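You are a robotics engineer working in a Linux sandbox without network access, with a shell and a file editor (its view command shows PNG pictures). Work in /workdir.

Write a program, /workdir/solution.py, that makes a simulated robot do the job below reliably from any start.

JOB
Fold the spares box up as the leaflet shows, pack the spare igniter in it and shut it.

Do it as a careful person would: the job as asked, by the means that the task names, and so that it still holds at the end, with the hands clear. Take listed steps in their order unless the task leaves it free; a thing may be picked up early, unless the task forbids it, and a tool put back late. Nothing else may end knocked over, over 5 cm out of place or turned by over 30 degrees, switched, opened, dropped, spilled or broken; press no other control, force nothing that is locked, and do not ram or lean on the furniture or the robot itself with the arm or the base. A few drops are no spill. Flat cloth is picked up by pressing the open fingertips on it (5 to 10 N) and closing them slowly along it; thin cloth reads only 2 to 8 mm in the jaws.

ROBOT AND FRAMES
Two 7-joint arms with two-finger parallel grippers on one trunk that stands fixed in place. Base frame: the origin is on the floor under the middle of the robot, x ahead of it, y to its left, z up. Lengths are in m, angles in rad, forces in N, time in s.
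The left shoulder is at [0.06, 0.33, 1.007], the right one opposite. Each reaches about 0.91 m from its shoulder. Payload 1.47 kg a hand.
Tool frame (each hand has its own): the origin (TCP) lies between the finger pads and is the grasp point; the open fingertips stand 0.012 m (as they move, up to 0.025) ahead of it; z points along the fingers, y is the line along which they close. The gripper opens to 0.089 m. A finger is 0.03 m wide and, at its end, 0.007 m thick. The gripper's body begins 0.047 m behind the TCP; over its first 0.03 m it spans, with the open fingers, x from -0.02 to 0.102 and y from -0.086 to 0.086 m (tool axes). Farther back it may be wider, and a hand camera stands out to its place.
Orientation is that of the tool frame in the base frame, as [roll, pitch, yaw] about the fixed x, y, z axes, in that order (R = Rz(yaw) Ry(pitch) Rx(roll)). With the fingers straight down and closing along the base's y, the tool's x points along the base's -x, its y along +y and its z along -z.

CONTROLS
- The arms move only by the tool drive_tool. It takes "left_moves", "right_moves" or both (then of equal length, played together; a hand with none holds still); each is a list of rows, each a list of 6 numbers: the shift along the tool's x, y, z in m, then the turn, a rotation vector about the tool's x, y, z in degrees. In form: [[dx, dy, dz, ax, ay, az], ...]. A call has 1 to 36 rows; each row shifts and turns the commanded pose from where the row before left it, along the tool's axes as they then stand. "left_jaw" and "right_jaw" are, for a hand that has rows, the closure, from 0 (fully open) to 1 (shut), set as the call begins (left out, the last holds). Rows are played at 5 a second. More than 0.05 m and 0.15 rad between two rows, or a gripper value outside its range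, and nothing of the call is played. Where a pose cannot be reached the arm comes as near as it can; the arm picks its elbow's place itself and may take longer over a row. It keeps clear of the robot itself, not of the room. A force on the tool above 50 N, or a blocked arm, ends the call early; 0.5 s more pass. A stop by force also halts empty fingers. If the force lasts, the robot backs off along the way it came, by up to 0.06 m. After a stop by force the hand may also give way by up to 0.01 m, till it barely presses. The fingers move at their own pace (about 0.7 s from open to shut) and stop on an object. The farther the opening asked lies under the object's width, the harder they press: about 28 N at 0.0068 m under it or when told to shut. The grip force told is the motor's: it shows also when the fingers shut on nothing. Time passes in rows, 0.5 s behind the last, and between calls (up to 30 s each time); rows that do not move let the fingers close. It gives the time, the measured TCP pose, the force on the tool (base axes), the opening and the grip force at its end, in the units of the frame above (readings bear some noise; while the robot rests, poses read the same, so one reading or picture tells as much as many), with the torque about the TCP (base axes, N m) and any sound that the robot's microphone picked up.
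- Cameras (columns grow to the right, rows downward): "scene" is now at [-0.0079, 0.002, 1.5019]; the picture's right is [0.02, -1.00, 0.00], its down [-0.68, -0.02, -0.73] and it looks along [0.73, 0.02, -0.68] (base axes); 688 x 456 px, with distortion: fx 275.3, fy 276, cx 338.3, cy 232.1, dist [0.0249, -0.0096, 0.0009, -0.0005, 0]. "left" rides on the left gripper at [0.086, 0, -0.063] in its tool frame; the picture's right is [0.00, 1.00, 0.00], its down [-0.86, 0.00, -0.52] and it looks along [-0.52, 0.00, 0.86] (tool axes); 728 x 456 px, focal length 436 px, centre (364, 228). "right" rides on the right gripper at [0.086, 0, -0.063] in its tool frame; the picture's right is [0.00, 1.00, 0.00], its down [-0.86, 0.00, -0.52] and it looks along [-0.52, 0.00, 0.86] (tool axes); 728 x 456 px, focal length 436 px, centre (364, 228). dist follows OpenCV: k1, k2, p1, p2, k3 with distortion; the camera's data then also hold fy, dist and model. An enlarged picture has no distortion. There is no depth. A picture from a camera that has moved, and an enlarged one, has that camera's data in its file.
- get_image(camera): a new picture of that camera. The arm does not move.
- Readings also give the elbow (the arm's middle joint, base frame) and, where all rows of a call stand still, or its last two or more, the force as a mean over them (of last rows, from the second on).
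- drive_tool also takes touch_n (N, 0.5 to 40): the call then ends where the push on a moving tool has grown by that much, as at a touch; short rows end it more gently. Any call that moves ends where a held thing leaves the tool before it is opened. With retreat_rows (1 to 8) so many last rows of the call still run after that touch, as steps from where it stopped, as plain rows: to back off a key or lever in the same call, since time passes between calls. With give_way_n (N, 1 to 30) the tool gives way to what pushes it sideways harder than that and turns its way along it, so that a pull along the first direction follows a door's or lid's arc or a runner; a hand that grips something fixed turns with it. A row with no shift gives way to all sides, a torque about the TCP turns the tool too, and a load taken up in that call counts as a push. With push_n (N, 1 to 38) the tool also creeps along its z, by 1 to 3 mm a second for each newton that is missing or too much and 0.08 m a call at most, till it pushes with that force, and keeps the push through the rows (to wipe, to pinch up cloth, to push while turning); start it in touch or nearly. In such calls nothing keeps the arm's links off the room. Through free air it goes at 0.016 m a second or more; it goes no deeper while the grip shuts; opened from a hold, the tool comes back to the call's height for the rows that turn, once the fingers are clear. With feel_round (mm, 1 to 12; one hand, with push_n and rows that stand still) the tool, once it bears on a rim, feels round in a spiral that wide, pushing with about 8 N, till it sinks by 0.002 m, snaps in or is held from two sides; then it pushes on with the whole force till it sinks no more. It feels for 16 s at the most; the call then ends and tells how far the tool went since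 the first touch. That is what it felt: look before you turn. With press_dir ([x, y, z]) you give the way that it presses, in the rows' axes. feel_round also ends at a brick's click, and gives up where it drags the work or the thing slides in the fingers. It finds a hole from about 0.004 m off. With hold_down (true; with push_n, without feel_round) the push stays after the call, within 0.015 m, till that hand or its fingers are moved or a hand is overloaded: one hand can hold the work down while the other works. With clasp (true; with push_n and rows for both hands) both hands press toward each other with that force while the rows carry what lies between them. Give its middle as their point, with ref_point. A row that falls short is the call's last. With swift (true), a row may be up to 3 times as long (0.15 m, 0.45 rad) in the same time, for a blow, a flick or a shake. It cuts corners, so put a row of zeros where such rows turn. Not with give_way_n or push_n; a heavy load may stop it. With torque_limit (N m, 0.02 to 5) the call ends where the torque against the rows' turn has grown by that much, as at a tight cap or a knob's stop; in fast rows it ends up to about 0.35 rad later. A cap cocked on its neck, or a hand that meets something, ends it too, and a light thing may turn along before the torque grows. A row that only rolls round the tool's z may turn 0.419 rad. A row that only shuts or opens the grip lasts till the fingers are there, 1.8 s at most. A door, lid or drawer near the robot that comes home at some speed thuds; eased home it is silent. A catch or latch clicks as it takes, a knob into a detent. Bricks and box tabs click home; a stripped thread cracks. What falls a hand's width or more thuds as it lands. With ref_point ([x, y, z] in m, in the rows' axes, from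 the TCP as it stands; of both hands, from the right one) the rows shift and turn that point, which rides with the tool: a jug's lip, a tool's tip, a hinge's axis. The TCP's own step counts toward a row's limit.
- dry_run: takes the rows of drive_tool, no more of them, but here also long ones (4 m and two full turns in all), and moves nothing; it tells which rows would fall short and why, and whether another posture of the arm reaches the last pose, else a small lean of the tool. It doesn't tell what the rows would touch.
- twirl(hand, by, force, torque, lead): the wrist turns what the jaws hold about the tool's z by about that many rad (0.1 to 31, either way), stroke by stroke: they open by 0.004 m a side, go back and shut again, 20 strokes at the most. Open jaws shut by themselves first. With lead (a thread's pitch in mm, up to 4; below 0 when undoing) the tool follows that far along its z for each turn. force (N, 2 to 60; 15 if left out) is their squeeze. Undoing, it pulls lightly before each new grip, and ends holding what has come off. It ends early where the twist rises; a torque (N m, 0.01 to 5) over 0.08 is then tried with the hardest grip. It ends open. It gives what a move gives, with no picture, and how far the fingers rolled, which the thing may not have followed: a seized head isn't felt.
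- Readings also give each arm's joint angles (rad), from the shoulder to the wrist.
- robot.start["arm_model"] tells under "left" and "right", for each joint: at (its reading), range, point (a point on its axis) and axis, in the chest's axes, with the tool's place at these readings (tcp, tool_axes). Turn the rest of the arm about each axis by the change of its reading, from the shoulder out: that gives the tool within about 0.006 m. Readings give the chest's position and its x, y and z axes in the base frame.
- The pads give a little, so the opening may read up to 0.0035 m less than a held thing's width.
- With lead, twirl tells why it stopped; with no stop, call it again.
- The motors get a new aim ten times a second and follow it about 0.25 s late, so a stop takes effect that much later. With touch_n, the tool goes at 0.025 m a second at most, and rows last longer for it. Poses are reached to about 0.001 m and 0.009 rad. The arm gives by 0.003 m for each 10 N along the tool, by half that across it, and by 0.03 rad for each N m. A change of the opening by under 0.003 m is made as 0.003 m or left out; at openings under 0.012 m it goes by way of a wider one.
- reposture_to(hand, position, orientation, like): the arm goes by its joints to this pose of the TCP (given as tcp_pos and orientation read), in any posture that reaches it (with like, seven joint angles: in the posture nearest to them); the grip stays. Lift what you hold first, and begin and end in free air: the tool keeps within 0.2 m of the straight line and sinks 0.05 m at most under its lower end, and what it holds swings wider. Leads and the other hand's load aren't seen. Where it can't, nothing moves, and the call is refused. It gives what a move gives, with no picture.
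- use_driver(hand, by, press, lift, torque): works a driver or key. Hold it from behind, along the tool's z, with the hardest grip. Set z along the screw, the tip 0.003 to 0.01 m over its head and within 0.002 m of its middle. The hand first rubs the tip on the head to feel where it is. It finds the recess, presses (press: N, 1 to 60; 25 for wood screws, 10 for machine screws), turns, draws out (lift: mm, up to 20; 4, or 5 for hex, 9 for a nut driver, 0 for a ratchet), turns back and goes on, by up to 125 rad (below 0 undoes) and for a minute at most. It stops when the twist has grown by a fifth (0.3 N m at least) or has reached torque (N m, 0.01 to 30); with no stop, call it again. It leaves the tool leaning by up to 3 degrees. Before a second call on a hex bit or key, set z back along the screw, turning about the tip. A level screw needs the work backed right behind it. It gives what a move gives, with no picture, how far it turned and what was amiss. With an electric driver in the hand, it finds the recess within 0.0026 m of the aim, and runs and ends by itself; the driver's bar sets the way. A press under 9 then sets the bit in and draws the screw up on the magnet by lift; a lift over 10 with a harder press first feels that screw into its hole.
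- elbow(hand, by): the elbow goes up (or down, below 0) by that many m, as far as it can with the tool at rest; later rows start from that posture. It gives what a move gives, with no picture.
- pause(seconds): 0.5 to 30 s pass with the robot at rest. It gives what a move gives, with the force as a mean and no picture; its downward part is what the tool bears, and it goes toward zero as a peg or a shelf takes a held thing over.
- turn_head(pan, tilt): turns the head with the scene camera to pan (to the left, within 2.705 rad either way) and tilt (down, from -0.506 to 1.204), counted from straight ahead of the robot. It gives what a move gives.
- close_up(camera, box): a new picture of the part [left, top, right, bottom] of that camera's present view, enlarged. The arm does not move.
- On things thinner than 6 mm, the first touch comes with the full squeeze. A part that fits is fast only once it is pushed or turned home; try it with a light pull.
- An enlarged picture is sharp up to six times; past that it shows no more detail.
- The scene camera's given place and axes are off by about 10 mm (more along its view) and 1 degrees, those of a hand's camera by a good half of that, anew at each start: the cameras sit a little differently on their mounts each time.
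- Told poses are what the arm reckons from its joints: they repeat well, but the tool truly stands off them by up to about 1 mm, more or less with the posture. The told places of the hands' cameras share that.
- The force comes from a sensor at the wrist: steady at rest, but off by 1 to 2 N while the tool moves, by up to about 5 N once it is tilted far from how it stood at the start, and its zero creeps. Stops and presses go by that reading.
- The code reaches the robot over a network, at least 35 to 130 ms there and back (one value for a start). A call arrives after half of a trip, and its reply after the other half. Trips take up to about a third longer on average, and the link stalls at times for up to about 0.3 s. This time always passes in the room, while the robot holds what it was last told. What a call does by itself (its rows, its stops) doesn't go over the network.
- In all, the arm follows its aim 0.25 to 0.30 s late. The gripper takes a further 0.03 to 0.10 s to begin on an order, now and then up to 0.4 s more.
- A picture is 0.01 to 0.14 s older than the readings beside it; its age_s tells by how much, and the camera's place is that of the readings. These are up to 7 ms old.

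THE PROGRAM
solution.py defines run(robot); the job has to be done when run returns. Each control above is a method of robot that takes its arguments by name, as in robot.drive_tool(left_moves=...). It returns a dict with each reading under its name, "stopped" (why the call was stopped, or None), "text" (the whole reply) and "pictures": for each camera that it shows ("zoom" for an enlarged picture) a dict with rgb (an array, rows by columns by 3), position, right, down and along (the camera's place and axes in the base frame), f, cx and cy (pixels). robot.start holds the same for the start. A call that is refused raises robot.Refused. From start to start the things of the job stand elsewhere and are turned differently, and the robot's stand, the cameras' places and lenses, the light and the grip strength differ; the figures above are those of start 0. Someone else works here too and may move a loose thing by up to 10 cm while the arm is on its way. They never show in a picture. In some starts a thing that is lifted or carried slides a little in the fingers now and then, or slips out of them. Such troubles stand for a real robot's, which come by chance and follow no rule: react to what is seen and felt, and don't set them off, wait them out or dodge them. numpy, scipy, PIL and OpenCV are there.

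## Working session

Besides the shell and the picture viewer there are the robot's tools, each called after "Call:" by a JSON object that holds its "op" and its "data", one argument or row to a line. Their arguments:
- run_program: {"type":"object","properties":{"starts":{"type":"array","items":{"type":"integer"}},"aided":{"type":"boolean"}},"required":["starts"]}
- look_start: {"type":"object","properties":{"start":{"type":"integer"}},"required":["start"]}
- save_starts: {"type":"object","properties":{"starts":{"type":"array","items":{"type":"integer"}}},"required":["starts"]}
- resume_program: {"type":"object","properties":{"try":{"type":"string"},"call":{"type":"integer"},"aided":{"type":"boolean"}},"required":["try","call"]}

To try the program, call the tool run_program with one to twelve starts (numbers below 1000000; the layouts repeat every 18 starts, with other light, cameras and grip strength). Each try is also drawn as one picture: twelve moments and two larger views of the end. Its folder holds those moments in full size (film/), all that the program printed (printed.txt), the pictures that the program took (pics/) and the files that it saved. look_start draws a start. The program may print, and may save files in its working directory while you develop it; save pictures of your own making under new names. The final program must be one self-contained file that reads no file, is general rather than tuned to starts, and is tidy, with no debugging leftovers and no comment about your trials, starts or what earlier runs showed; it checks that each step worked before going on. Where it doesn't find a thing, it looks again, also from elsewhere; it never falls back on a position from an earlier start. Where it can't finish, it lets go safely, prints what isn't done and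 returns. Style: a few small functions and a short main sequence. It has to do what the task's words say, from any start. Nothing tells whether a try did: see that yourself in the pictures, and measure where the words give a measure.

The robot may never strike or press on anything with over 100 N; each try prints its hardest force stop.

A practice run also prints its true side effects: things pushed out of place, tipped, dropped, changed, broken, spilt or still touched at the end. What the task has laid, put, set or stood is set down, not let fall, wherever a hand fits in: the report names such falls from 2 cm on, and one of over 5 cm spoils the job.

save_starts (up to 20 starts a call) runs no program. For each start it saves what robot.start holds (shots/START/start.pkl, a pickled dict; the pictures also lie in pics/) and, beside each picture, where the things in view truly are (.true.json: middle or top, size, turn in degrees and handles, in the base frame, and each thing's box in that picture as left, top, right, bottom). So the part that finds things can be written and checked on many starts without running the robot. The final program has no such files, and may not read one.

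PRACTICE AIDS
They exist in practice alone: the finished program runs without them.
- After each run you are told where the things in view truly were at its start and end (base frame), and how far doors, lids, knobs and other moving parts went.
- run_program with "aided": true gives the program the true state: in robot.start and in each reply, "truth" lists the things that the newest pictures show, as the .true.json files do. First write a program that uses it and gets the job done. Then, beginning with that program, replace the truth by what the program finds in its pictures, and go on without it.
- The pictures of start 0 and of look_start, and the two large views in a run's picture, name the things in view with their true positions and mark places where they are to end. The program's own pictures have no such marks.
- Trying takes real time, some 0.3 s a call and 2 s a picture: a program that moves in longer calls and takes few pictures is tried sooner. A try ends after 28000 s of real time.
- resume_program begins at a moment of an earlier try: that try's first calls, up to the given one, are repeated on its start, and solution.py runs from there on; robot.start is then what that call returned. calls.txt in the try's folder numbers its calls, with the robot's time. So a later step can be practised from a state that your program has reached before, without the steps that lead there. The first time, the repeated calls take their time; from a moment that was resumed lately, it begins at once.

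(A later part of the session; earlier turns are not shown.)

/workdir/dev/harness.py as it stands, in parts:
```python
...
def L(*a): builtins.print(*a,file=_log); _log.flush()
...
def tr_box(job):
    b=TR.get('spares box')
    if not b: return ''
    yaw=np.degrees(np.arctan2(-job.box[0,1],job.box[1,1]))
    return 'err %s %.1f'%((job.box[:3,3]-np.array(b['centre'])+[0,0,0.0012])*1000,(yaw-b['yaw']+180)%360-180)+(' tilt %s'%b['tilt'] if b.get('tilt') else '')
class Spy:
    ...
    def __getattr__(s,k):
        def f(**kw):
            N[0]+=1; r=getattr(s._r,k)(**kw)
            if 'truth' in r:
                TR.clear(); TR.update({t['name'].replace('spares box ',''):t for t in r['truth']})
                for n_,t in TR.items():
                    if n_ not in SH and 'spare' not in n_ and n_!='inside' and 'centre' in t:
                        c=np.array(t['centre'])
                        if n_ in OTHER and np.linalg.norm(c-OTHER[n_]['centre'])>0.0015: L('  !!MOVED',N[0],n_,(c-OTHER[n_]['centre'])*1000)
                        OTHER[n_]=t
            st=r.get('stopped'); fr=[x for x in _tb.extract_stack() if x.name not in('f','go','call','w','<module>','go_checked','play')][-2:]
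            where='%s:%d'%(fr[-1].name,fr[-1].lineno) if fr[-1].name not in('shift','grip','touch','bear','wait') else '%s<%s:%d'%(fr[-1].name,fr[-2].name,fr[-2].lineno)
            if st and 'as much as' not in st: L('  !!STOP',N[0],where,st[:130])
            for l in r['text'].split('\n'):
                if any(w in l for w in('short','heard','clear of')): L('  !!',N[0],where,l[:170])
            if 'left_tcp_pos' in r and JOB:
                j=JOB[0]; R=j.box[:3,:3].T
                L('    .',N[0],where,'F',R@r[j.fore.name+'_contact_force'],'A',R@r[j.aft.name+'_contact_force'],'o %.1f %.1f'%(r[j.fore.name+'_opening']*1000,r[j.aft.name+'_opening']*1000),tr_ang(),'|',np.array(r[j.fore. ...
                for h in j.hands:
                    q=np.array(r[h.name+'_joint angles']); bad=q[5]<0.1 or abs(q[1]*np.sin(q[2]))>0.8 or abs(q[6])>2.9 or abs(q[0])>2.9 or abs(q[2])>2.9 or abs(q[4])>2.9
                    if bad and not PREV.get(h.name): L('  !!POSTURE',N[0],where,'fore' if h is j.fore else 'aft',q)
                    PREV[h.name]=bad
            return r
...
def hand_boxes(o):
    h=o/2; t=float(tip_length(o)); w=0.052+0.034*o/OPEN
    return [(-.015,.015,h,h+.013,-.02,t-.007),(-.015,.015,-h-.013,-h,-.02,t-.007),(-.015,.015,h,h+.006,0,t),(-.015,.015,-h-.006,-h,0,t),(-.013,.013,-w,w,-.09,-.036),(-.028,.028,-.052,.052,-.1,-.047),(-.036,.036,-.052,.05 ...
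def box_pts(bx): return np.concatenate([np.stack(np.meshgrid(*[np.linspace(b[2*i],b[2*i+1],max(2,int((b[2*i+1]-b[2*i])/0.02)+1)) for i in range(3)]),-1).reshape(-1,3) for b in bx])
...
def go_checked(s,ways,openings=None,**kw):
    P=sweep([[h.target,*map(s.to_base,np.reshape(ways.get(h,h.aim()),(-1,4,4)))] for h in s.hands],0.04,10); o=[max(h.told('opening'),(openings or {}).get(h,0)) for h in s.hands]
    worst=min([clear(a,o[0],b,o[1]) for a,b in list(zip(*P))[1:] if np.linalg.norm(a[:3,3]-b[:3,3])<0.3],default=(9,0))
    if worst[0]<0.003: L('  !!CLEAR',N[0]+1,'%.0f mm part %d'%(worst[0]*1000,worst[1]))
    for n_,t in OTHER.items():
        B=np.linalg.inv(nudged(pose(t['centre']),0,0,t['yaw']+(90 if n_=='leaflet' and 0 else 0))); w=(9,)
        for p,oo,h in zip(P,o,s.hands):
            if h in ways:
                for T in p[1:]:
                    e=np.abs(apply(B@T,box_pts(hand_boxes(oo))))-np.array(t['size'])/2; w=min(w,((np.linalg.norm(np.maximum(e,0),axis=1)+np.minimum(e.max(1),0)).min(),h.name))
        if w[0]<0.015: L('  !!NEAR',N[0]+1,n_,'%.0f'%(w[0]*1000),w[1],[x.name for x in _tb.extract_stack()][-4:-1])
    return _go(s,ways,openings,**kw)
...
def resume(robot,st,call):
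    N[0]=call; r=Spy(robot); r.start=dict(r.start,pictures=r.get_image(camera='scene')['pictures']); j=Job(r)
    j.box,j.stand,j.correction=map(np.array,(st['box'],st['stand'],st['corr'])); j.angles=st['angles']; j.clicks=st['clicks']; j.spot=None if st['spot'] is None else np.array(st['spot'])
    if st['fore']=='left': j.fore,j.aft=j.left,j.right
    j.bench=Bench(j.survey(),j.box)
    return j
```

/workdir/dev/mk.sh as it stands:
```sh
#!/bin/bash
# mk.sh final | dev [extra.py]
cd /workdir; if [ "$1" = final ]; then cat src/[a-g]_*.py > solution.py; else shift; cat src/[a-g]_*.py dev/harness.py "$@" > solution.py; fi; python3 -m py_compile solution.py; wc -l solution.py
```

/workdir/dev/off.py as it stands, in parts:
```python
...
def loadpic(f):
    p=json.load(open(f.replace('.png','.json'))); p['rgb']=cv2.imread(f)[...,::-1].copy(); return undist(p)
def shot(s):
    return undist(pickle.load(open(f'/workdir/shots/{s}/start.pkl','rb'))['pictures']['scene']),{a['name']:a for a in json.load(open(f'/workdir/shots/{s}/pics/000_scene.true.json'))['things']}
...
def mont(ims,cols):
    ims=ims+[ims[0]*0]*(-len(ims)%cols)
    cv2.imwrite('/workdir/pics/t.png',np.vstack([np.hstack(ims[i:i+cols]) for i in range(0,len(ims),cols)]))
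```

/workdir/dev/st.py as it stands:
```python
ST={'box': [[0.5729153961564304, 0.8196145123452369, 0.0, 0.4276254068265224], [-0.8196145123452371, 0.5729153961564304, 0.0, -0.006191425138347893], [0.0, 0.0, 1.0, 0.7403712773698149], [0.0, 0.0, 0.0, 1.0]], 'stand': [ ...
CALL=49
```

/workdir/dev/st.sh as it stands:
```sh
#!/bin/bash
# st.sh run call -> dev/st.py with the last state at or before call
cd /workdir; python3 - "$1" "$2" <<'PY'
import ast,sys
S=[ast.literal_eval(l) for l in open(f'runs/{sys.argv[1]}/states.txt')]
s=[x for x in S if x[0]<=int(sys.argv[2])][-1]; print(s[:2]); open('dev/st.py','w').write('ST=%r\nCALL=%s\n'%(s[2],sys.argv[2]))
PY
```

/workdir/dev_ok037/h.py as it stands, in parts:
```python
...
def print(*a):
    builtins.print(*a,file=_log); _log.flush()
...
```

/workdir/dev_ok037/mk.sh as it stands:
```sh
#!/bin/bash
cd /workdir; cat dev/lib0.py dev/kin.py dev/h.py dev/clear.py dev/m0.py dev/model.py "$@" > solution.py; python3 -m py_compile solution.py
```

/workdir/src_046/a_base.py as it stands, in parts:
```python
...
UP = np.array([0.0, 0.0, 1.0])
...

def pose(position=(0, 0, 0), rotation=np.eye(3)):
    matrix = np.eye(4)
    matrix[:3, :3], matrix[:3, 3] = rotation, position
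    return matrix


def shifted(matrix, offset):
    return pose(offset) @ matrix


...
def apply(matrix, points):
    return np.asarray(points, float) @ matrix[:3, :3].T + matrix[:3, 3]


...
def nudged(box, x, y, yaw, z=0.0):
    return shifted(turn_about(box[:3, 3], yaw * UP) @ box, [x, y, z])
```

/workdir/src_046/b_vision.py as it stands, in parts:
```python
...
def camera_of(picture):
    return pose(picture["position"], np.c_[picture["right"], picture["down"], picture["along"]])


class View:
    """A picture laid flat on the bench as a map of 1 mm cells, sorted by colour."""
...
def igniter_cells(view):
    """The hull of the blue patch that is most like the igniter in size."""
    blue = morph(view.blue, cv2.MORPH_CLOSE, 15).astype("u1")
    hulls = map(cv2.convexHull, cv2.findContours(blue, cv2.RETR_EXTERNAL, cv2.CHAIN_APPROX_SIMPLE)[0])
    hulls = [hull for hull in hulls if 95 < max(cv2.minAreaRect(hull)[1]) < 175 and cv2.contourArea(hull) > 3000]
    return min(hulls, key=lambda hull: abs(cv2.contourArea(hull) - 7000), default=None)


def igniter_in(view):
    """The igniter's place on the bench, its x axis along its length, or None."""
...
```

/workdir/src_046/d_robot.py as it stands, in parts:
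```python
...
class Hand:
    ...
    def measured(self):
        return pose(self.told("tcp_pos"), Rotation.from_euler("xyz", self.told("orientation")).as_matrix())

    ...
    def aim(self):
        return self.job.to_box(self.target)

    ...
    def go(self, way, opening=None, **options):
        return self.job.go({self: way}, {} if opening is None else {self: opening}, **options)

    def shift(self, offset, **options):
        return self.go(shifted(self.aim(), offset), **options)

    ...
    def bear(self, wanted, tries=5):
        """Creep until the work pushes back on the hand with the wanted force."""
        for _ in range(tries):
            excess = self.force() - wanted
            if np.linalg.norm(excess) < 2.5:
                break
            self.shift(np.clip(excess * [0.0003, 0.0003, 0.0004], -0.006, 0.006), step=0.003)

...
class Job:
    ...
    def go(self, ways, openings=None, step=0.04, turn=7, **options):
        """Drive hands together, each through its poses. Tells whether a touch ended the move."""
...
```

```bash
cd /workdir; sed -n '/look 57 /,/look 84 /p' runs/047_start11/log.txt | cut -c1-175 | grep -v fit; echo; sed -n '/park_igniter call/,/TROUBLE/p' runs/047_start17/log.txt | grep -v fit | tail -22| cut -c1-175; sed -n '66,68p' runs/047_start11/calls.txt | cut -c1-300
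cat > dev/t14.py <<'E'
exec(open('dev/off.py').read())
p,t=shot(11); l=t['leaflet']; B=nudged(pose(l['centre']),0,0,l['yaw']); C=np.linalg.inv(camera_of(p)); im=p['rgb'][...,::-1].copy()
for sx in(-1,1):
  for d,z in[(-0.0965,-0.1325),(-0.0965,0.1325),(-0.05,0.1325),(0,0.1325),(0.05,0.1325),(0.0965,0.1325)]:
    q=apply(C@B,[sx*0.21,d,z]); u=(p['f']*q[:2]/q[2]+[p['cx'],p['cy']]).astype(int); cv2.circle(im,tuple(map(int,u)),3,(0,0,255),-1)
cv2.imwrite('pics/t.png',im[60:500,480:950])
E
python3 dev/t14.py
```

```text
   look 57 err [-0.1  1.8 -0.3] -0.4 off [  19.5 -284. ] 9.3
    . 58 arrive:618 F [ 0.5 -0.3  0.1] A [-0.4 -0.1  0.2] o 0.0 0.0  | [-2.5 -0.2  2.5  2.5  0.2  0.5  1.4] [ 0.2  0.2  0.4  2.4 -0.2  0.6  2.4]
    . 59 shift<touch:467 F [ 0.3 -0.1  0.5] A [-0.2 -0.2  0.2] o 0.0 0.0  | [-2.5 -0.2  2.5  2.5  0.3  0.5  1.4] [ 0.2  0.2  0.4  2.4 -0.2  0.6  2.4]
    . 60 shift<touch:467 F [-0.  -0.3  0.4] A [0.  0.  0.7] o 0.0 0.0  | [-2.5 -0.2  2.5  2.5  0.3  0.5  1.4] [ 0.3  0.3  0.4  2.4 -0.2  0.5  2.4]
    . 61 shift<bear:476 F [-4.2  0.2 10.7] A [ 0.1 -0.1  0.2] o 0.0 0.0  | [-2.5 -0.3  2.5  2.5  0.3  0.5  1.4] [ 0.3  0.3  0.4  2.4 -0.2  0.5  2.4]
    . 62 shift<bear:476 F [-1.2 -0.3  7.5] A [-0.  -0.1  0.3] o 0.0 0.0  | [-2.5 -0.2  2.5  2.5  0.3  0.5  1.4] [ 0.3  0.3  0.4  2.4 -0.2  0.5  2.4]
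    . 63 shift<bear:476 F [-0.3 -0.7  8.7] A [-0.1 -0.1  0.4] o 0.0 0.0  | [-2.5 -0.2  2.5  2.5  0.3  0.5  1.4] [ 0.3  0.3  0.4  2.4 -0.2  0.5  2.4]
    . 64 shift<bear:476 F [ 0.  -0.6  8.1] A [-2.8  2.9  9.6] o 0.0 0.0  | [-2.5 -0.2  2.5  2.5  0.3  0.5  1.4] [ 0.3  0.3  0.4  2.4 -0.2  0.5  2.4]
    . 65 shift<bear:476 F [-0.  -0.8  8.4] A [-1.4  0.7  8. ] o 0.0 0.0  | [-2.5 -0.2  2.5  2.5  0.3  0.5  1.4] [ 0.3  0.3  0.4  2.4 -0.2  0.5  2.4]
    . 66 shift<bear:476 F [-0.3 -0.9  8.6] A [-0.2  1.   9.4] o 0.0 0.0  | [-2.5 -0.2  2.5  2.5  0.3  0.5  1.4] [ 0.3  0.3  0.4  2.4 -0.2  0.5  2.4]
    . 67 drag:750 F [-0.1  0.2  0.8] A [-0.2 -0.2  0.6] o 0.0 0.0  | [-2.4 -0.2  2.5  2.5  0.3  0.5  1.4] [ 0.2  0.3  0.4  2.4 -0.2  0.5  2.4]
    . 68 drag:752 F [ 0.1 -0.4  0.2] A [-0.3 -0.3  0.1] o 0.0 0.0  | [-2.4 -0.2  2.5  2.5  0.2  0.5  1.5] [ 0.2  0.2  0.4  2.4 -0.2  0.6  2.3]
    . 69 leave:604 F [ 0.2 -0.4  0.3] A [-0.2 -0.4  0.1] o 0.0 0.0  | [-2.3  0.1  2.3  2.4 -0.1  0.8  1.7] [ 0.2 -0.   0.4  2.3  0.   0.8  2.2]
   look 70 err [ 0.1  1.5 -0.3] -0.0 off [  19.7 -273.7] 8.9
    . 71 arrive:614 F [ 0.1 -0.3 -0.3] A [-0.4 -0.3  0.2] o 0.0 0.0  | [-2.3  0.1  2.3  2.4 -0.1  0.8  1.7] [ 0.2  0.   0.4  2.3 -0.   0.8  2.2]
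   look 72 err [ 0.1  1.5 -0.3] -0.0 off [  19.7 -273.7] 9.0
    . 73 arrive:618 F [ 0.4 -0.1  0.3] A [-0.  -0.1  0.4] o 0.0 0.0  | [-2.4 -0.2  2.5  2.5  0.2  0.5  1.4] [ 0.2  0.2  0.4  2.4 -0.2  0.6  2.3]
    . 74 shift<touch:467 F [ 0.3 -0.4  0.6] A [-0.1  0.   0.2] o 0.0 0.0  | [-2.4 -0.3  2.5  2.5  0.3  0.5  1.4] [ 0.2  0.2  0.4  2.4 -0.2  0.6  2.3]
    . 75 shift<touch:467 F [ 0.3 -0.1  0.6] A [-0.2 -0.2  0.7] o 0.0 0.0  | [-2.4 -0.3  2.5  2.5  0.3  0.5  1.4] [ 0.3  0.3  0.4  2.4 -0.2  0.5  2.4]
    . 76 shift<bear:476 F [-4.2 -0.  10.5] A [-0.2 -0.3  0.2] o 0.0 0.0  | [-2.4 -0.3  2.5  2.5  0.3  0.5  1.4] [ 0.3  0.3  0.4  2.4 -0.2  0.5  2.4]
    . 77 shift<bear:476 F [-1.5 -0.3  7.5] A [-0.2 -0.3  0.1] o 0.0 0.0  | [-2.4 -0.3  2.5  2.5  0.3  0.5  1.4] [ 0.3  0.3  0.4  2.4 -0.2  0.5  2.4]
    . 78 shift<bear:476 F [-0.3 -0.6  8.5] A [-0.2 -0.2  0.5] o 0.0 0.0  | [-2.4 -0.3  2.5  2.5  0.3  0.5  1.4] [ 0.3  0.3  0.4  2.4 -0.2  0.5  2.4]
    . 79 shift<bear:476 F [ 0.2 -0.8  8.3] A [-3.   2.8  9.5] o 0.0 0.0  | [-2.4 -0.3  2.5  2.5  0.3  0.5  1.4] [ 0.3  0.3  0.4  2.4 -0.2  0.5  2.4]
    . 80 shift<bear:476 F [ 0.2 -0.7  8.3] A [-1.3  0.6  8.1] o 0.0 0.0  | [-2.4 -0.3  2.5  2.5  0.3  0.5  1.4] [ 0.3  0.3  0.4  2.4 -0.2  0.5  2.4]
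    . 81 drag:750 F [-0.5  0.2  0.7] A [-0.1  0.1  0.6] o 0.0 0.0  | [-2.3 -0.3  2.5  2.5  0.3  0.5  1.4] [ 0.2  0.3  0.4  2.4 -0.2  0.5  2.3]
    . 82 drag:752 F [ 0.4 -0.1 -0.1] A [-0.  -0.2 -0.2] o 0.0 0.0  | [-2.3 -0.2  2.4  2.5  0.2  0.5  1.5] [ 0.2  0.2  0.4  2.4 -0.1  0.6  2.3]
    . 83 leave:604 F [ 0.2  0.2 -0.3] A [ 0.1 -0.3 -0.4] o 0.0 0.0  | [-2.3  0.1  2.4  2.4 -0.1  0.8  1.8] [ 0.2 -0.   0.4  2.3  0.   0.8  2.2]
   look 84 err [-0.6  1.9 -0.3] -0.5 off [  21.  -257.1] 8.4

    . 403 shift<shut_lid:1132 F [-0.9 -0.2 -0.4] A [0.6 0.4 0.8] o 0.0 88.8  | [-1.7 -0.8  1.8  2.3  1.6  1.3  0.7] [-0.1  0.3  0.6  2.3  0.9  0.4 -0.3]
    . 404 shut_lid:1135 F [-0.9 -0.4 -0.4] A [-0.2  0.3  0.8] o 0.0 88.8  | [-1.3 -0.9  1.6  2.2  1.3  1.3  1.2] [-0.1  0.3  0.6  2.3  0.9  0.4 -0.3]
  !!POSTURE 404 shut_lid:1135 fore [-1.3 -0.9  1.6  2.2  1.3  1.3  1.2]
    . 405 shut_lid:1136 F [-1.1 -4.2  1.3] A [-0.1  2.5 -1. ] o 0.0 88.8 BW=84 LID=71 flap=96 | [-1.4 -0.9  1.6  2.2  1.3  1.3  1.2] [-0.1  0.3  0.6  2.3  0.9  0.4 -0.3]
    . 406 shut_lid:1137 F [-0.4 -4.   0.7] A [ 0.4  3.7 -0.6] o 0.0 88.8 BW=86 LID=79 flap=100 | [-1.4 -1.   1.7  2.2  1.4  1.2  1.2] [0.1 0.3 0.5 2.3 0.6 0.4 0. ]
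    . 407 shift<shut_lid:1139 F [-1.  -0.6 -0.2] A [ 0.2  0.2 -0.2] o 0.0 88.4 flap=93 | [-1.4 -0.9  1.6  2.2  1.3  1.3  1.1] [0.1 0.3 0.5 2.3 0.6 0.4 0. ]
    . 408 shut_lid:1141 F [-0.8 -0.5 -0.4] A [1.3 0.3 2. ] o 0.0 88.8 LID=81 | [-1.4 -0.9  1.6  2.2  1.3  1.3  1.1] [0.1 0.3 0.4 2.3 0.4 0.4 0.2]
    . 409 shut_lid:1141 F [-1.  -0.5 -0.5] A [0.2 1.3 1.4] o 0.0 88.8 LID=85 | [-1.4 -0.9  1.6  2.2  1.3  1.3  1.1] [0.2 0.3 0.3 2.2 0.3 0.5 0.3]
    . 410 shut_lid:1141 F [-0.9 -0.3 -0.3] A [0.  0.2 0.5] o 0.0 88.8 LID=88 flap=90 | [-1.4 -0.9  1.6  2.2  1.3  1.3  1.1] [0.3 0.3 0.3 2.2 0.2 0.5 0.4]
    . 411 shut_lid:1141 F [-1.  -0.6 -0.5] A [-0.5  0.4  1.3] o 0.0 88.8 LID=92 flap=87 | [-1.4 -0.9  1.6  2.2  1.3  1.3  1.1] [0.4 0.3 0.2 2.2 0.1 0.5 0.5]
    . 412 wait<shut_lid:1146 F [-0.8 -0.6 -0.4] A [0.1 0.2 0.2] o 0.0 88.8  | [-1.4 -0.9  1.6  2.2  1.3  1.3  1.1] [0.4 0.3 0.2 2.2 0.1 0.5 0.5]
    . 413 shift<shut_lid:1148 F [-1.  -0.5 -0.4] A [ 0.2  0.3 -0.3] o 0.0 88.4  | [-1.4 -0.9  1.6  2.2  1.3  1.3  1.1] [0.3 0.3 0.2 2.2 0.1 0.6 0.5]
    . 414 shift<shut_lid:1149 F [-0.9 -0.7 -0.3] A [ 0.2  0.1 -0.4] o 0.0 88.4  | [-1.4 -0.9  1.6  2.2  1.3  1.3  1.1] [0.3 0.1 0.2 2.1 0.1 0.8 0.5]
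    . 415 go_home:608 F [-0.7 -0.8 -0.5] A [ 0.4  0.4 -0.3] o 0.0 88.4  | [-1.3 -0.8  1.3  2.1  1.1  1.5  1.2] [0.3 0.1 0.2 2.  0.1 1.  0.5]
    . 416 go_home:609 F [-0.5 -0.5 -0.3] A [ 0.4  0.3 -0.3] o 0.0 88.4  | [-1.1 -0.6  0.5  2.3  0.3  1.4 -0.7] [-0.  -0.5 -0.3  2.4 -0.1  1.3 -0.3]
   look 417 err [-0.9  0.4  1.3] 0.0 off [0.8 1. ] 2.4
    . 418 leave:604 F [-0.9 -0.5 -0.5] A [ 0.3  0.4 -0.3] o 0.0 88.4  | [-1.1 -0.6  0.6  2.3  0.3  1.4 -0.7] [-0.  -0.5 -0.3  2.4 -0.1  1.3 -0.3]
   look 419 err [-1.1  0.4  1.3] 0.1 off [0.6 1. ] 2.5
== shut_lid() call 419 t 838 err [-1.1  0.4  1.3] 0.1 [471.9   3.4 741.1] q
    . 420 go_home:608 F [-0.7 -0.5 -0.4] A [ 0.2  0.4 -0.3] o 0.0 88.4  | [-1.1 -0.6  0.6  2.3  0.3  1.4 -0.7] [-0.  -0.5 -0.3  2.4 -0.1  1.3 -0.3]
    . 421 go_home:609 F [-0.7 -0.5 -0.4] A [ 0.3  0.3 -0.3] o 0.0 88.4  | [-1.1 -0.6  0.6  2.3  0.3  1.4 -0.7] [-0.  -0.5 -0.3  2.4 -0.1  1.3 -0.3]
END 421 
66 124.0 s drive_tool
67 125.8 s drive_tool
68 128.0 s drive_tool
```

View /workdir/pics/t.png

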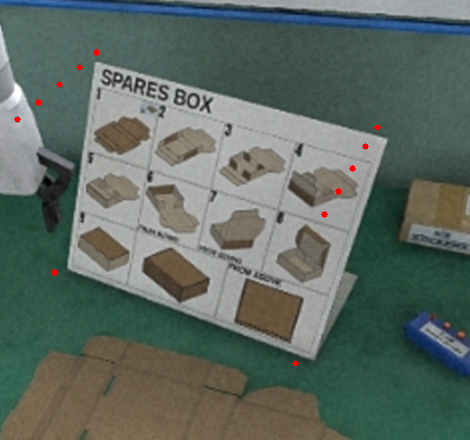

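```bash
cd /workdir; awk '/park_igniter call/{f=1} f{print} /TROUBLE/{exit}' runs/047_start17/log.txt | grep -v fit | tail -22| cut -c1-150; grep -E 'feel_level|calibrate c' runs/047_start17/log.txt | cut -c1-120
python3 - <<'E'
def sub(f,a,b,n=1):
    s=open(f).read(); assert s.count(a)==n,(f,a,s.count(a)); open(f,'w').write(s.replace(a,b))
sub('dev/harness.py',"e=np.abs(apply(B@T,box_pts(hand_boxes(oo))))-np.array(t['size'])/2;","q=apply(B@T,box_pts(hand_boxes(oo))); e=np.abs(q)-np.array(t['size'])/2; e[:,1]=np.maximum(e[:,1],0.85*(-0.0965+0.6*(q[:,2]+0.1325)-q[:,1])) if n_=='leaflet' else e[:,1];")
sub('dev/harness.py',"if st and 'as much as' not in st:","if st and ('as much as' not in st or where.startswith('drag:')):")
E
dev/st.sh 047_start11 66; cat > dev/x.py <<'E'
def run(robot):
    j=resume(robot,ST,CALL)
    for h in j.hands: h.target=h.measured()
    for h in j.hands: h.shift(-0.004*UP)
    for h in j.hands: h.bear(10*UP)
    for k in range(2):
        j.go({h:shifted(h.aim(),[0,0.04,0]) for h in j.hands},step=0.005,touch_n=20); L(j.reading['text'][:700]); L(tr_box(j))
        for h in j.hands: h.bear(10*UP)
    for k in range(8):
        j.go({h:shifted(h.aim(),[0,0.005,0]) for h in j.hands},step=0.005); L(tr_box(j))
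E
dev/mk.sh dev dev/st.py dev/x.py
```

```text
   look 55 err [1.9 1.7 0. ] 0.6 off [ 12.9 124.7] -8.4
    . 56 arrive:614 F [-0.3 -0.3  0.1] A [0.2 0.1 0.7] o 0.0 0.0  | [ 0.   0.3  0.7  2.  -0.2  0.9  2.4] [-0.4  0.1  0.4  2.2 -0.1  0.9  1.5]
   look 57 err [1.9 2.1 0. ] 0.6 off [ 12.9 125.1] -8.4
    . 58 arrive:618 F [-0.5 -0.1 -0.2] A [ 0.1 -0.1 -0.1] o 0.0 0.0  | [ 0.1  0.5  0.6  2.  -0.4  0.7  2.5] [-0.4  0.3  0.3  2.2 -0.2  0.6  1.6]
    . 59 shift<touch:467 F [-0.5 -0.2  0. ] A [0.2 0.2 0.7] o 0.0 0.0  | [ 0.1  0.5  0.6  2.  -0.4  0.7  2.5] [-0.4  0.4  0.3  2.2 -0.2  0.6  1.7]
    . 60 shift<touch:467 F [-0.2 -0.1  0. ] A [0.1 0.1 0.4] o 0.0 0.0  | [ 0.1  0.6  0.5  2.  -0.4  0.7  2.5] [-0.4  0.4  0.3  2.2 -0.2  0.6  1.7]
    . 61 shift<bear:476 F [-0.3  0.1 -0.1] A [-3.4 -0.4  8.6] o 0.0 0.0  | [ 0.1  0.6  0.5  2.  -0.4  0.7  2.5] [-0.4  0.4  0.3  2.2 -0.2  0.6  1.7]
    . 62 shift<bear:476 F [-0.2 -0.1 -0.1] A [-2.3 -0.2  8.2] o 0.0 0.0  | [ 0.1  0.6  0.5  2.  -0.4  0.7  2.5] [-0.4  0.4  0.3  2.2 -0.2  0.6  1.7]
    . 63 shift<bear:476 F [-0.3 -0.1 -0.1] A [-1.4 -0.3  9.1] o 0.0 0.0  | [ 0.1  0.6  0.5  2.  -0.4  0.7  2.5] [-0.4  0.4  0.3  2.2 -0.2  0.6  1.7]
    . 64 shift<bear:476 F [-2.6 -3.2  7.6] A [-0.9 -0.1  8.7] o 0.0 0.0  | [ 0.1  0.6  0.5  2.  -0.4  0.7  2.5] [-0.4  0.4  0.3  2.2 -0.2  0.6  1.7]
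    . 65 shift<bear:476 F [-1.5 -1.4  8.6] A [-1.  -0.1  8.7] o 0.0 0.0  | [ 0.1  0.5  0.5  2.  -0.4  0.7  2.5] [-0.4  0.4  0.3  2.2 -0.2  0.6  1.7]
    . 66 shift<bear:476 F [-0.3 -1.6 10.1] A [-1.  -0.1  8.8] o 0.0 0.0  | [ 0.1  0.5  0.5  2.  -0.4  0.7  2.5] [-0.4  0.4  0.3  2.2 -0.2  0.6  1.7]
    . 67 drag:750 F [-0.7 -0.2  0.6] A [-1.1  0.4  2.2] o 0.0 0.0  | [-0.1  0.4  0.5  2.2 -0.4  0.6  2.2] [-0.2  0.3  0.3  2.4 -0.2  0.5  1.9]
    . 68 drag:752 F [-0.3 -0.2 -0.4] A [ 0.2  0.1 -0.1] o 0.0 0.0  | [-0.1  0.4  0.6  2.2 -0.3  0.6  2.2] [-0.3  0.2  0.4  2.4 -0.2  0.6  1.9]
    . 69 leave:604 F [-0.7 -0.   0. ] A [ 0.2  0.1 -0.2] o 0.0 0.0  | [-0.1  0.2  0.7  2.2 -0.1  0.9  2.1] [-0.3  0.   0.4  2.3 -0.   0.8  1.8]
   look 70 err [1.5 2.3 0. ] 0.1 off [11.5 56.3] -3.9
    . 71 arrive:614 F [-0.3 -0.1 -0.1] A [-0.2  0.1  0.2] o 0.0 0.0  | [-0.1  0.2  0.6  2.1 -0.2  0.9  2.2] [-0.3  0.1  0.4  2.2 -0.   0.8  1.7]
   look 72 err [1.9 2.8 0. ] 0.1 off [11.9 56.8] -3.9
    . 73 arrive:618 F [-0.7  0.2 -0.1] A [-0.1  0.2  0.3] o 0.0 0.0  | [-0.   0.4  0.6  2.1 -0.4  0.7  2.4] [-0.3  0.3  0.3  2.3 -0.1  0.6  1.7]
    . 74 shift<touch:467 F [-0.6 -0.2 -0.2] A [0.2 0.4 0.5] o 0.0 0.0  | [-0.   0.4  0.6  2.1 -0.4  0.7  2.4] [-0.2  0.3  0.3  2.3 -0.2  0.5  1.8]
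    . 75 shift<touch:467 F [ 0.  -0.3  0.6] A [-0.3  0.4  0.4] o 0.0 0.0  | [-0.   0.5  0.5  2.1 -0.4  0.6  2.4] [-0.2  0.3  0.3  2.3 -0.2  0.5  1.8]
  !!TROUBLE 75 drag_to_stand the right hand felt nothing under it
== calibrate call 16 t 31 err [ 1.1  2.2 -1.1] 0.4 [493.1 192.2 738.7] q
== feel_level call 23 t 47 err [1.1 1.9 0. ] 0.3 [493.1 191.9 740.8] q
== calibrate call 128 t 209 err [ 0.2  0.7 -1.4] 0.4 [483.2  -2.3 739.4] q
== feel_level call 135 t 226 err [0.3 0.9 0.3] 0.4 [483.3  -2.1 741.1] q
(55, 'park_igniter')
1357 solution.py
```

Call:
{"op": "resume_program", "data": {
  "try": "047_start11",
  "call": 66,
  "aided": true
}}

```text
start 11: the program ran to its end; ended at 153 s after 30 calls; force stops 0; side effects: spares front is still touched; spares roll is still touched; spares inner is still touched; spares flap is still touched; picture: runs/048_start11/film.png
truly, at the start (base frame, m): spares box middle [0.449, 0.187, 0.741], turned 171.0 degrees; spare igniter middle [0.648, -0.221, 0.756], turned -129.0 degrees; spares box inside top [0.449, 0.185, 0.743], turned 171.0 degrees; spares box left front ear middle [0.573, 0.26, 0.741], turned to -0.0 degrees (shut 90.0, open 0.0); spares box inner wall middle [0.473, 0.33, 0.741], turned to -0.0 degrees (shut 90.0, open 0.0); spares box wall top middle [0.468, 0.304, 0.741], turned to -0.0 degrees (shut 90.0, open 0.0); spares box front wall middle [0.464, 0.277, 0.741], turned to -0.0 degrees (shut 90.0, open 0.0); spares box left side middle [0.558, 0.169, 0.741], turned to -0.0 degrees (shut 90.0, open 0.0); leaflet middle [0.752, 0.132, 0.873], turned -108.0 degrees; spares box right front ear middle [0.355, 0.296, 0.741], turned to -0.0 degrees (shut 90.0, open 0.0);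 spares box left back ear middle [0.544, 0.08, 0.741], turned to 0.0 degrees (shut 90.0, open 0.0); spares box right side middle [0.34, 0.205, 0.741], turned to -0.0 degrees (shut 90.0, open 0.0); spares box back wall middle [0.434, 0.097, 0.741], turned to -0.0 degrees (shut 90.0, open 0.0); spares box right back ear middle [0.326, 0.116, 0.741], turned to 0.0 degrees (shut 90.0, open 0.0); spares box left lid wing middle [0.519, -0.006, 0.741], turned to 0.0 degrees (shut 90.0, open 0.0); spares box lid middle [0.421, 0.013, 0.741], turned to -0.0 degrees (shut 90.0, open 0.0)
truly, at the end (base frame, m): spares box middle [0.445, 0.117, 0.742], turned 170.0 degrees; spares box inside top [0.445, 0.115, 0.743], turned 170.0 degrees; spares box lid flap middle [0.401, -0.137, 0.741], turned to -0.1 degrees (shut 90.0, open 0.0); spares box wall top middle [0.465, 0.233, 0.741], turned to 0.1 degrees (shut 90.0, open 0.0); spares box inner wall middle [0.469, 0.26, 0.741], turned to -0.0 degrees (shut 90.0, open 0.0); spares box front wall middle [0.46, 0.206, 0.741], turned to -0.0 degrees (shut 90.0, open 0.0); spares box lid middle [0.415, -0.057, 0.741], turned to 0.0 degrees (shut 90.0, open 0.0); spares box right front ear middle [0.352, 0.227, 0.742], turned to 0.0 degrees (shut 90.0, open 0.0); spares box right lid wing middle [0.316, -0.043, 0.742], turned to 0.0 degrees (shut 90.0, open 0.0); spares box left front ear middle [0.57, 0.189, 0.742], turned to 0.0 degrees (shut 90.0, open 0.0); spares box left lid wing middle [0.513, -0.077, 0.742], turned to 0.0 degrees (shut 90.0, open 0.0); spares box right side middle [0.336, 0.136, 0.742], turned to 0.0 degrees (shut 90.0, open 0.0); spares box back wall middle [0.43, 0.027, 0.742], turned to -0.0 degrees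 (shut 90.0, open 0.0); spares box left side middle [0.554, 0.098, 0.742], turned to 0.0 degrees (shut 90.0, open 0.0); spares box right back ear middle [0.321, 0.047, 0.742], turned to 0.0 degrees (shut 90.0, open 0.0); spares box left back ear middle [0.539, 0.009, 0.742], turned to 0.0 degrees (shut 90.0, open 0.0)
truly, parts that move: spares box left front ear turns from 90 (shut) to 0 (open) degrees: -0 at the start, -0 to -0 on the way, 0 at the end; spares box inner wall turns from 90 (shut) to 0 (open) degrees: -0 at the start, -0 to 0.1 on the way, -0 at the end; spares box wall top turns from 90 (shut) to 0 (open) degrees: -0 at the start, -0.1 to 0.1 on the way, 0.1 at the end; spares box front wall turns from 90 (shut) to 0 (open) degrees: -0 at the start, -0 to -0 on the way, -0 at the end; spares box left side turns from 90 (shut) to 0 (open) degrees: -0 at the start, -0 to -0 on the way, 0 at the end; spares box right front ear turns from 90 (shut) to 0 (open) degrees: -0 at the start, -0 to -0 on the way, 0 at the end; spares box left back ear turns from 90 (shut) to 0 (open) degrees: 0 at the start, 0 to 0 on the way, 0 at the end; spares box right side turns from 90 (shut) to 0 (open) degrees: -0 at the start, -0 to -0 on the way, 0 at the end
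```

```bash
cd /workdir; cut -c1-230 runs/048_start11/log.txt | sed 's/ o 0.0.*//' | grep -v -E '^(left|right)_|^t:|chest|head'
```

```text
    . 69 shift<run:1351 F [-4.5 -0.1 18.9] A [-0.1  0.5  9. ]
    . 70 shift<run:1351 F [-4.2 -0.3 18.9] A [-3.1  4.1 18.7]
    . 71 shift<bear:476 F [1.1 0.4 9.7] A [-3.3  4.2 18.9]
    . 72 shift<bear:476 F [ 0.7  0.6 10.2] A [ 0.9 -1.3  8. ]
    . 73 shift<bear:476 F [ 0.7  0.5 10.2] A [-1.2 -0.  11.1]
    . 74 run:1354 F [-0.   0.6  1. ] A [-0.2  0.3  1.4]
left joints allow a turn about the tool's z of: [4.712, -2.094]
right joints allow a tur
err [ 0.8 21.7 -0.3] -0.4
    . 75 shift<bear:476 F [-3.1 -0.3  8.3] A [-0.1 -0.1  0.5]
    . 76 shift<bear:476 F [-2.5 -0.2  9.9] A [-0.1 -0.2  0.3]
    . 77 shift<bear:476 F [-2.2 -0.   9.6] A [-2.7  2.6  9. ]
    . 78 shift<bear:476 F [-2.3  0.1  9.4] A [-1.3  0.4  8. ]
    . 79 run:1354 F [-0.  -0.2  0.7] A [-0.2 -0.3  0.9]
left joints allow a turn about the tool's z of: [4.712, -2.094]
right joints allow a turn 
err [ 0.8 39.7 -0.3] 0.6
    . 80 shift<bear:476 F [-4.4 -0.2 11. ] A [0.1 0.1 0.2]
    . 81 shift<bear:476 F [-1.3 -0.1  7.2] A [-0.1  0.1  0.3]
    . 82 shift<bear:476 F [-2.6 -0.4 10.1] A [-0.1 -0.1  0.2]
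    . 83 shift<bear:476 F [-1.7  1.2 11.4] A [-0.  -0.1  0.2]
    . 84 shift<bear:476 F [ 0.9 -0.8  7.7] A [0.1 0.1 0.3]
    . 85 shift<bear:476 F [ 1.3 -1.   7.5] A [-2.8  2.6  9.8]
    . 86 shift<bear:476 F [ 1.1 -1.   7.9] A [-2.8  2.6  9.8]
    . 87 shift<bear:476 F [ 1.  -1.   7.9] A [-0.   0.4  7.5]
    . 88 shift<bear:476 F [ 0.9 -0.9  7.9] A [-0.6  0.9  9.7]
    . 89 run:1357 F [-0.1 -3.8  7.6] A [-0.9 -3.2  8.4]
err [ 0.8 41.7 -0.3] -0.4
    . 90 run:1357 F [-0.4 -3.1  8.3] A [ 0.  -4.1  7.1]
err [ 1.8 46.7 -0.3] -0.4
    . 91 run:1357 F [-0.8 -2.8  9.8] A [ 0.3 -3.9  7.4]
err [ 1.8 50.7 -0.3] -0.4
    . 92 run:1357 F [-0.4 -3.7 10.6] A [ 0.2 -4.2  7.5]
err [ 1.8 54.7 -0.3] 0.6
    . 93 run:1357 F [-0.2 -3.8  9. ] A [-0.  -3.8  7.6]
err [ 2.8 58.7 -0.3] 0.6
    . 94 run:1357 F [-0.2 -4.4  9.7] A [-0.3 -3.2  8.1]
err [ 2.8 63.7 -0.3] 0.6
    . 95 run:1357 F [-0.7 -4.  10.8] A [ 0.1 -4.   8.4]
err [ 2.8 67.7 -0.3] 0.6
    . 96 run:1357 F [-0.2 -4.3 10.1] A [ 0.1 -3.6  7.6]
err [ 3.8 71.7 -0.3] 0.6
```

```bash
cd /workdir; grep -A8 '^    . 74 ' runs/048_start11/log.txt | cut -c1-420; grep -n -i 'stopped' runs/048_start11/log.txt | cut -c1-300
```

```text
    . 74 run:1354 F [-0.   0.6  1. ] A [-0.2  0.3  1.4] o 0.0 0.0  | [-2.4 -0.2  2.5  2.5  0.3  0.5  1.4] [ 0.2  0.3  0.4  2.4 -0.2  0.5  2.3]
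t: 131.2
left_tcp_pos: [0.4668, 0.3023, 0.7672]
left_orientation: [3.138, -0.002, 1.576]
left_contact_force: [-0.1, -0.6, 1.0]
left_torque: [-0.01, 0.03, 0.0]
left_opening: 0.0
left_grasp_force: 21.8
left_joint angles: [-2.407, -0.243, 2.51, 2.475, 0.302, 0.487, 1.424]
```

```bash
cd /workdir; cat > dev/drags.py <<'E'
import re,glob,sys
for f in sorted(sum([glob.glob(f'runs/{p}*/log.txt') for p in sys.argv[1:]],[])):
    out=[]; last=None; pend=None
    for l in open(f):
        m=re.search(r'look \d+ .* off \[\s*(\S+)\s+(\S+)\s*\] (\S+)',l)
        if m:
            o=tuple(round(float(x)) for x in m.groups())
            if pend is not None: out.append(pend+'%d,%d,%d'%o); pend=None
            elif not out: out.append('%d,%d,%d'%o)
        m=re.search(r'\. \d+ drag:(\d+) F \[(.*?)\] A \[(.*?)\]',l)
        if m and pend is None: pend='*' if float(m[2].split()[2])<4 and float(m[3].split()[2])<4 else ''
    print(f[5:-8],' > '.join(out))
E
python3 dev/drags.py 045 046 047
```

```text
045_start10 167,-86,-3 > 95,-44,0 > *22,-7,1 > 6,0,1 > 2,0,0
045_start2 48,-2,-55 > 41,-4,-40 > 38,-6,-28 > 29,-3,-16 > 16,0,-7 > 7,0,-3 > 4,1,-2
045_start4 58,233,-21 > *50,193,-17 > 35,121,-11 > *20,53,-5 > 6,7,-1 > 2,1,0
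045_start7 146,166,-1 > 94,102,-1 > 41,39,-2 > *23,18,-2 > 6,3,0 > 2,0,0
046_start0 94,137,28 > 65,85,18 > 34,32,9 > 9,4,2 > 4,2,1
046_start1 98,146,47 > 80,105,35 > 60,61,22 > 35,19,10 > 14,2,3 > 7,1,2 > 4,0,1
046_start13 57,53,34 > 41,24,17 > 21,2,5 > 12,0,3 > 6,0,1 > 2,0,1
046_start3 48,-196,-16 > 35,-122,-9 > 29,-93,-7 > 11,-18,-1 > 0,0,0
046_start5 130,153,39 > 99,108,29 > 63,62,18 > 26,18,7 > 8,3,2 > 3,2,1
046_start6 29,-7,-22 > 19,-3,-11 > 10,1,-5 > 4,0,-2
047_start11 20,-284,9 > *20,-274,9 > *21,-257,8 > *22,-237,8 > *22,-214,7 > *22,-196,7 > *23,-167,6 > *22,-132,5 > *22,-112,4 > *17,-80,3 > *11,-43,1 > *7,-10,1 > 1,0,0
047_start14 170,56,-12 > 113,37,-9 > 53,17,-6 > 9,3,-2 > 3,0,-1
047_start15 15,-26,-41 > 15,-15,-23 > 15,-5,-10 > 9,-2,-4 > 4,-1,-2
047_start16 63,-168,20 > 37,-93,11 > 11,-18,2 > 3,-2,1
047_start17 11,197,-14 > *13,125,-8 > *12,56,-4 > *11,49,-4 > 3,4,0 > 2,-1,0
047_start9 24,117,8 > 14,36,3 > 4,5,1
```

```bash
cd /workdir; for x in runs/04[567]*; do echo $x $(grep -c handcam $x/log.txt) $(grep -c 'pick_igniter None' $x/log.txt) $(grep -c 'handcam None' $x/log.txt) minfit $(grep 'fit q' $x/log.txt | awk '{print $3}' | sort -n | head -3 | tr '\n' ' ') ; done; python3 - <<'E'
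import glob,re,numpy as np
D=[]
for f in glob.glob('/workdir/runs/04[567]*/log.txt'):
    for l in open(f):
        m=re.match(r'   igniter \d+ \[(.*?)\]',l)
        if m: a=np.array(m[1].split(),float)
        m=re.match(r'   handcam \[(.*?)\]',l)
        if m: D.append(np.linalg.norm(np.array(m[1].split(),float)-a))
print(np.sort(np.round(D)))
E
```

```text
runs/045_start10 2 2 0 minfit 0.68 0.69 0.70
runs/045_start2 2 2 0 minfit 0.86 0.87 0.88
runs/045_start4 2 2 0 minfit 0.91 0.91 0.93
runs/045_start7 2 2 0 minfit 0.86 0.86 0.88
runs/046_start0 2 2 0 minfit 0.92 0.92 0.93
runs/046_start1 2 2 0 minfit 0.90 0.91 0.91
runs/046_start13 2 2 0 minfit 0.90 0.91 0.91
runs/046_start3 3 3 0 minfit 0.77 0.90 0.91
runs/046_start5 2 2 0 minfit 0.82 0.85 0.87
runs/046_start6 2 2 0 minfit 0.84 0.87 0.88
runs/047_start11 3 3 0 minfit 0.88 0.89 0.89
runs/047_start14 2 2 0 minfit 0.89 0.90 0.91
runs/047_start15 2 2 0 minfit 0.90 0.91 0.92
runs/047_start16 3 3 0 minfit 0.86 0.89 0.90
runs/047_start17 3 2 0 minfit 0.90 0.91 0.92
runs/047_start9 3 3 0 minfit 0.91 0.91 0.92
[ 2.  3.  3.  3.  3.  4.  4.  4.  4.  4.  5.  8.  8.  8.  9.  9.  9.  9.
 10. 10. 10. 11. 11. 11. 11. 12. 12. 12. 12. 13. 14. 14. 14. 15. 17. 17.
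 30.]
```

```bash
cd /workdir; grep -E '^   (igniter|handcam)' runs/047_start17/log.txt | head -7; grep -B1 -A2 -E 'fit q 0\.[67]' runs/045_start10/log.txt runs/046_start3/log.txt | grep -v '    \.' | cut -c1-120 | head -24; cat > dev/t15.py <<'E'
exec(open('dev/off.py').read()); import re
ims=[]
for r in sorted(glob.glob('runs/04[567]*')):
    for f in sorted(glob.glob(r+'/pics/*_left.png')+glob.glob(r+'/pics/*_right.png')):
        p=loadpic(f)
        if p['position'][2]>0.93: continue
        ims.append(cv2.putText(cv2.resize(p['rgb'][...,::-1],None,fx=0.3,fy=0.3,interpolation=cv2.INTER_AREA),r[5:]+' '+f.split('/')[-1][:3],(2,12),0,0.4,(255,255,255)))
print(len(ims)); mont(ims,6)
E
python3 dev/t15.py; ls runs/047_start17/pics | head -8
```

```text
   igniter 25 [ 578.6 -117.8] err [-0.4  2.2] 1
   igniter 26 [ 578.5 -117.8] err [-0.5  2.2] 1
   handcam [ 587.2 -116. ]
   igniter 40 [ 579.  -296.8] err [-0.   3.2] 1
   igniter 137 [ 576.5 -298.9] err [-2.5  1.1] 1
   igniter 366 [ 551.2 -294.5] err [-27.8   5.5] 0
   igniter 367 [ 551.5 -294.5] err [-27.5   5.5] 1
runs/045_start10/log.txt:   fit q 0.69 {'back': 34, 'near wing': 23, 'far wing': 47, 'flap': 34}
runs/045_start10/log.txt:   fit q 0.70 {'back': 34, 'near wing': 23, 'far wing': 46, 'flap': 33}
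runs/045_start10/log.txt:   fit q 0.68 {'back': 34, 'near wing': 23, 'far wing': 46, 'flap': 33}
--
runs/045_start10/log.txt-   look 307 err [ 3.5  1.3 -0. ] 0.4 off [ 2.7 -2.7] 0.4
runs/045_start10/log.txt:   fit q 0.77 
runs/045_start10/log.txt-   look 308 err [-1.3  0.8 -0. ] 0.3 off [-2.1 -2.2] 0.5
--
runs/046_start3/log.txt:   fit q 0.77 
runs/046_start3/log.txt-   look 143 err [-3.   1.6  0.6] 0.3 off [-0.3 -0.5] 0.2
37
000_left.json
000_left.png
000_right.json
000_right.png
000_scene.json
000_scene.png
008_scene.json
008_scene.png
```

View /workdir/pics/t.png

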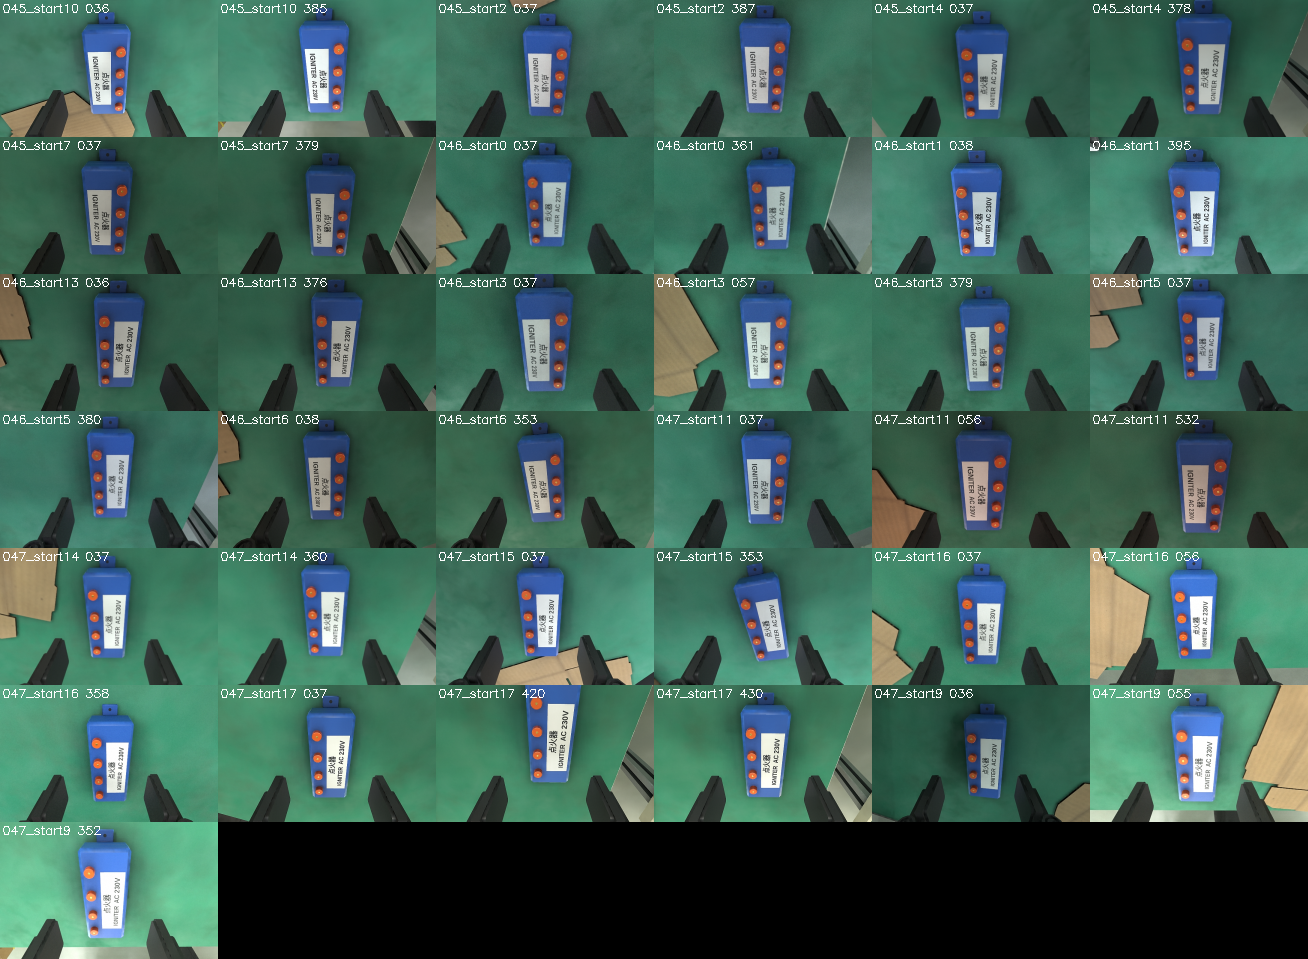

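```bash
cd /workdir; cat > dev/t16.py <<'E'
exec(open('dev/off.py').read()); import re
R={0:[],0.013:[]}
for r in sorted(glob.glob('runs/04[567]*')):
    T=[]
    for l in open(r+'/log.txt'):
        m=re.match(r'   igniter \d+ \[(.*?)\] err \[(.*?)\]',l)
        if m: a=np.array(m[1].split(),float)-np.array(m[2].split(),float)
        if 'handcam' in l: T.append(a/1000)
    P=[p for p in map(loadpic,sorted(glob.glob(r+'/pics/*_left.png')+glob.glob(r+'/pics/*_right.png'))) if p['position'][2]<0.93]
    for p,t in zip(P,T):
        ax=np.array(p['right'][:2]); ax2=np.array([-ax[1],ax[0]])
        for h in R:
            v=View(p,0.7405+h); I=igniter_in(v)
            if I is None: print(r,h,'none'); continue
            e=(I[:2,3]-t)*1000; R[h].append([e@ax2,e@ax,*sorted(cv2.minAreaRect(igniter_cells(v))[1])])
for h in R: A=np.array(R[h]); print(h,'mean',A.mean(0),'sd',A.std(0),A.min(0),A.max(0))
E
python3 dev/t16.py
```

```text
0 mean [ -2.5  -0.1  54.3 150.7] sd [4.  3.9 3.  9.4] [-11.   -5.6  48.4 127. ] [  3.3  10.8  61.2 169.3]
0.013 mean [  6.3  -0.1  49.3 136.6] sd [3.7 3.6 2.7 8.5] [ -1.2  -5.7  44.  116. ] [ 11.3   9.8  55.5 153. ]
```

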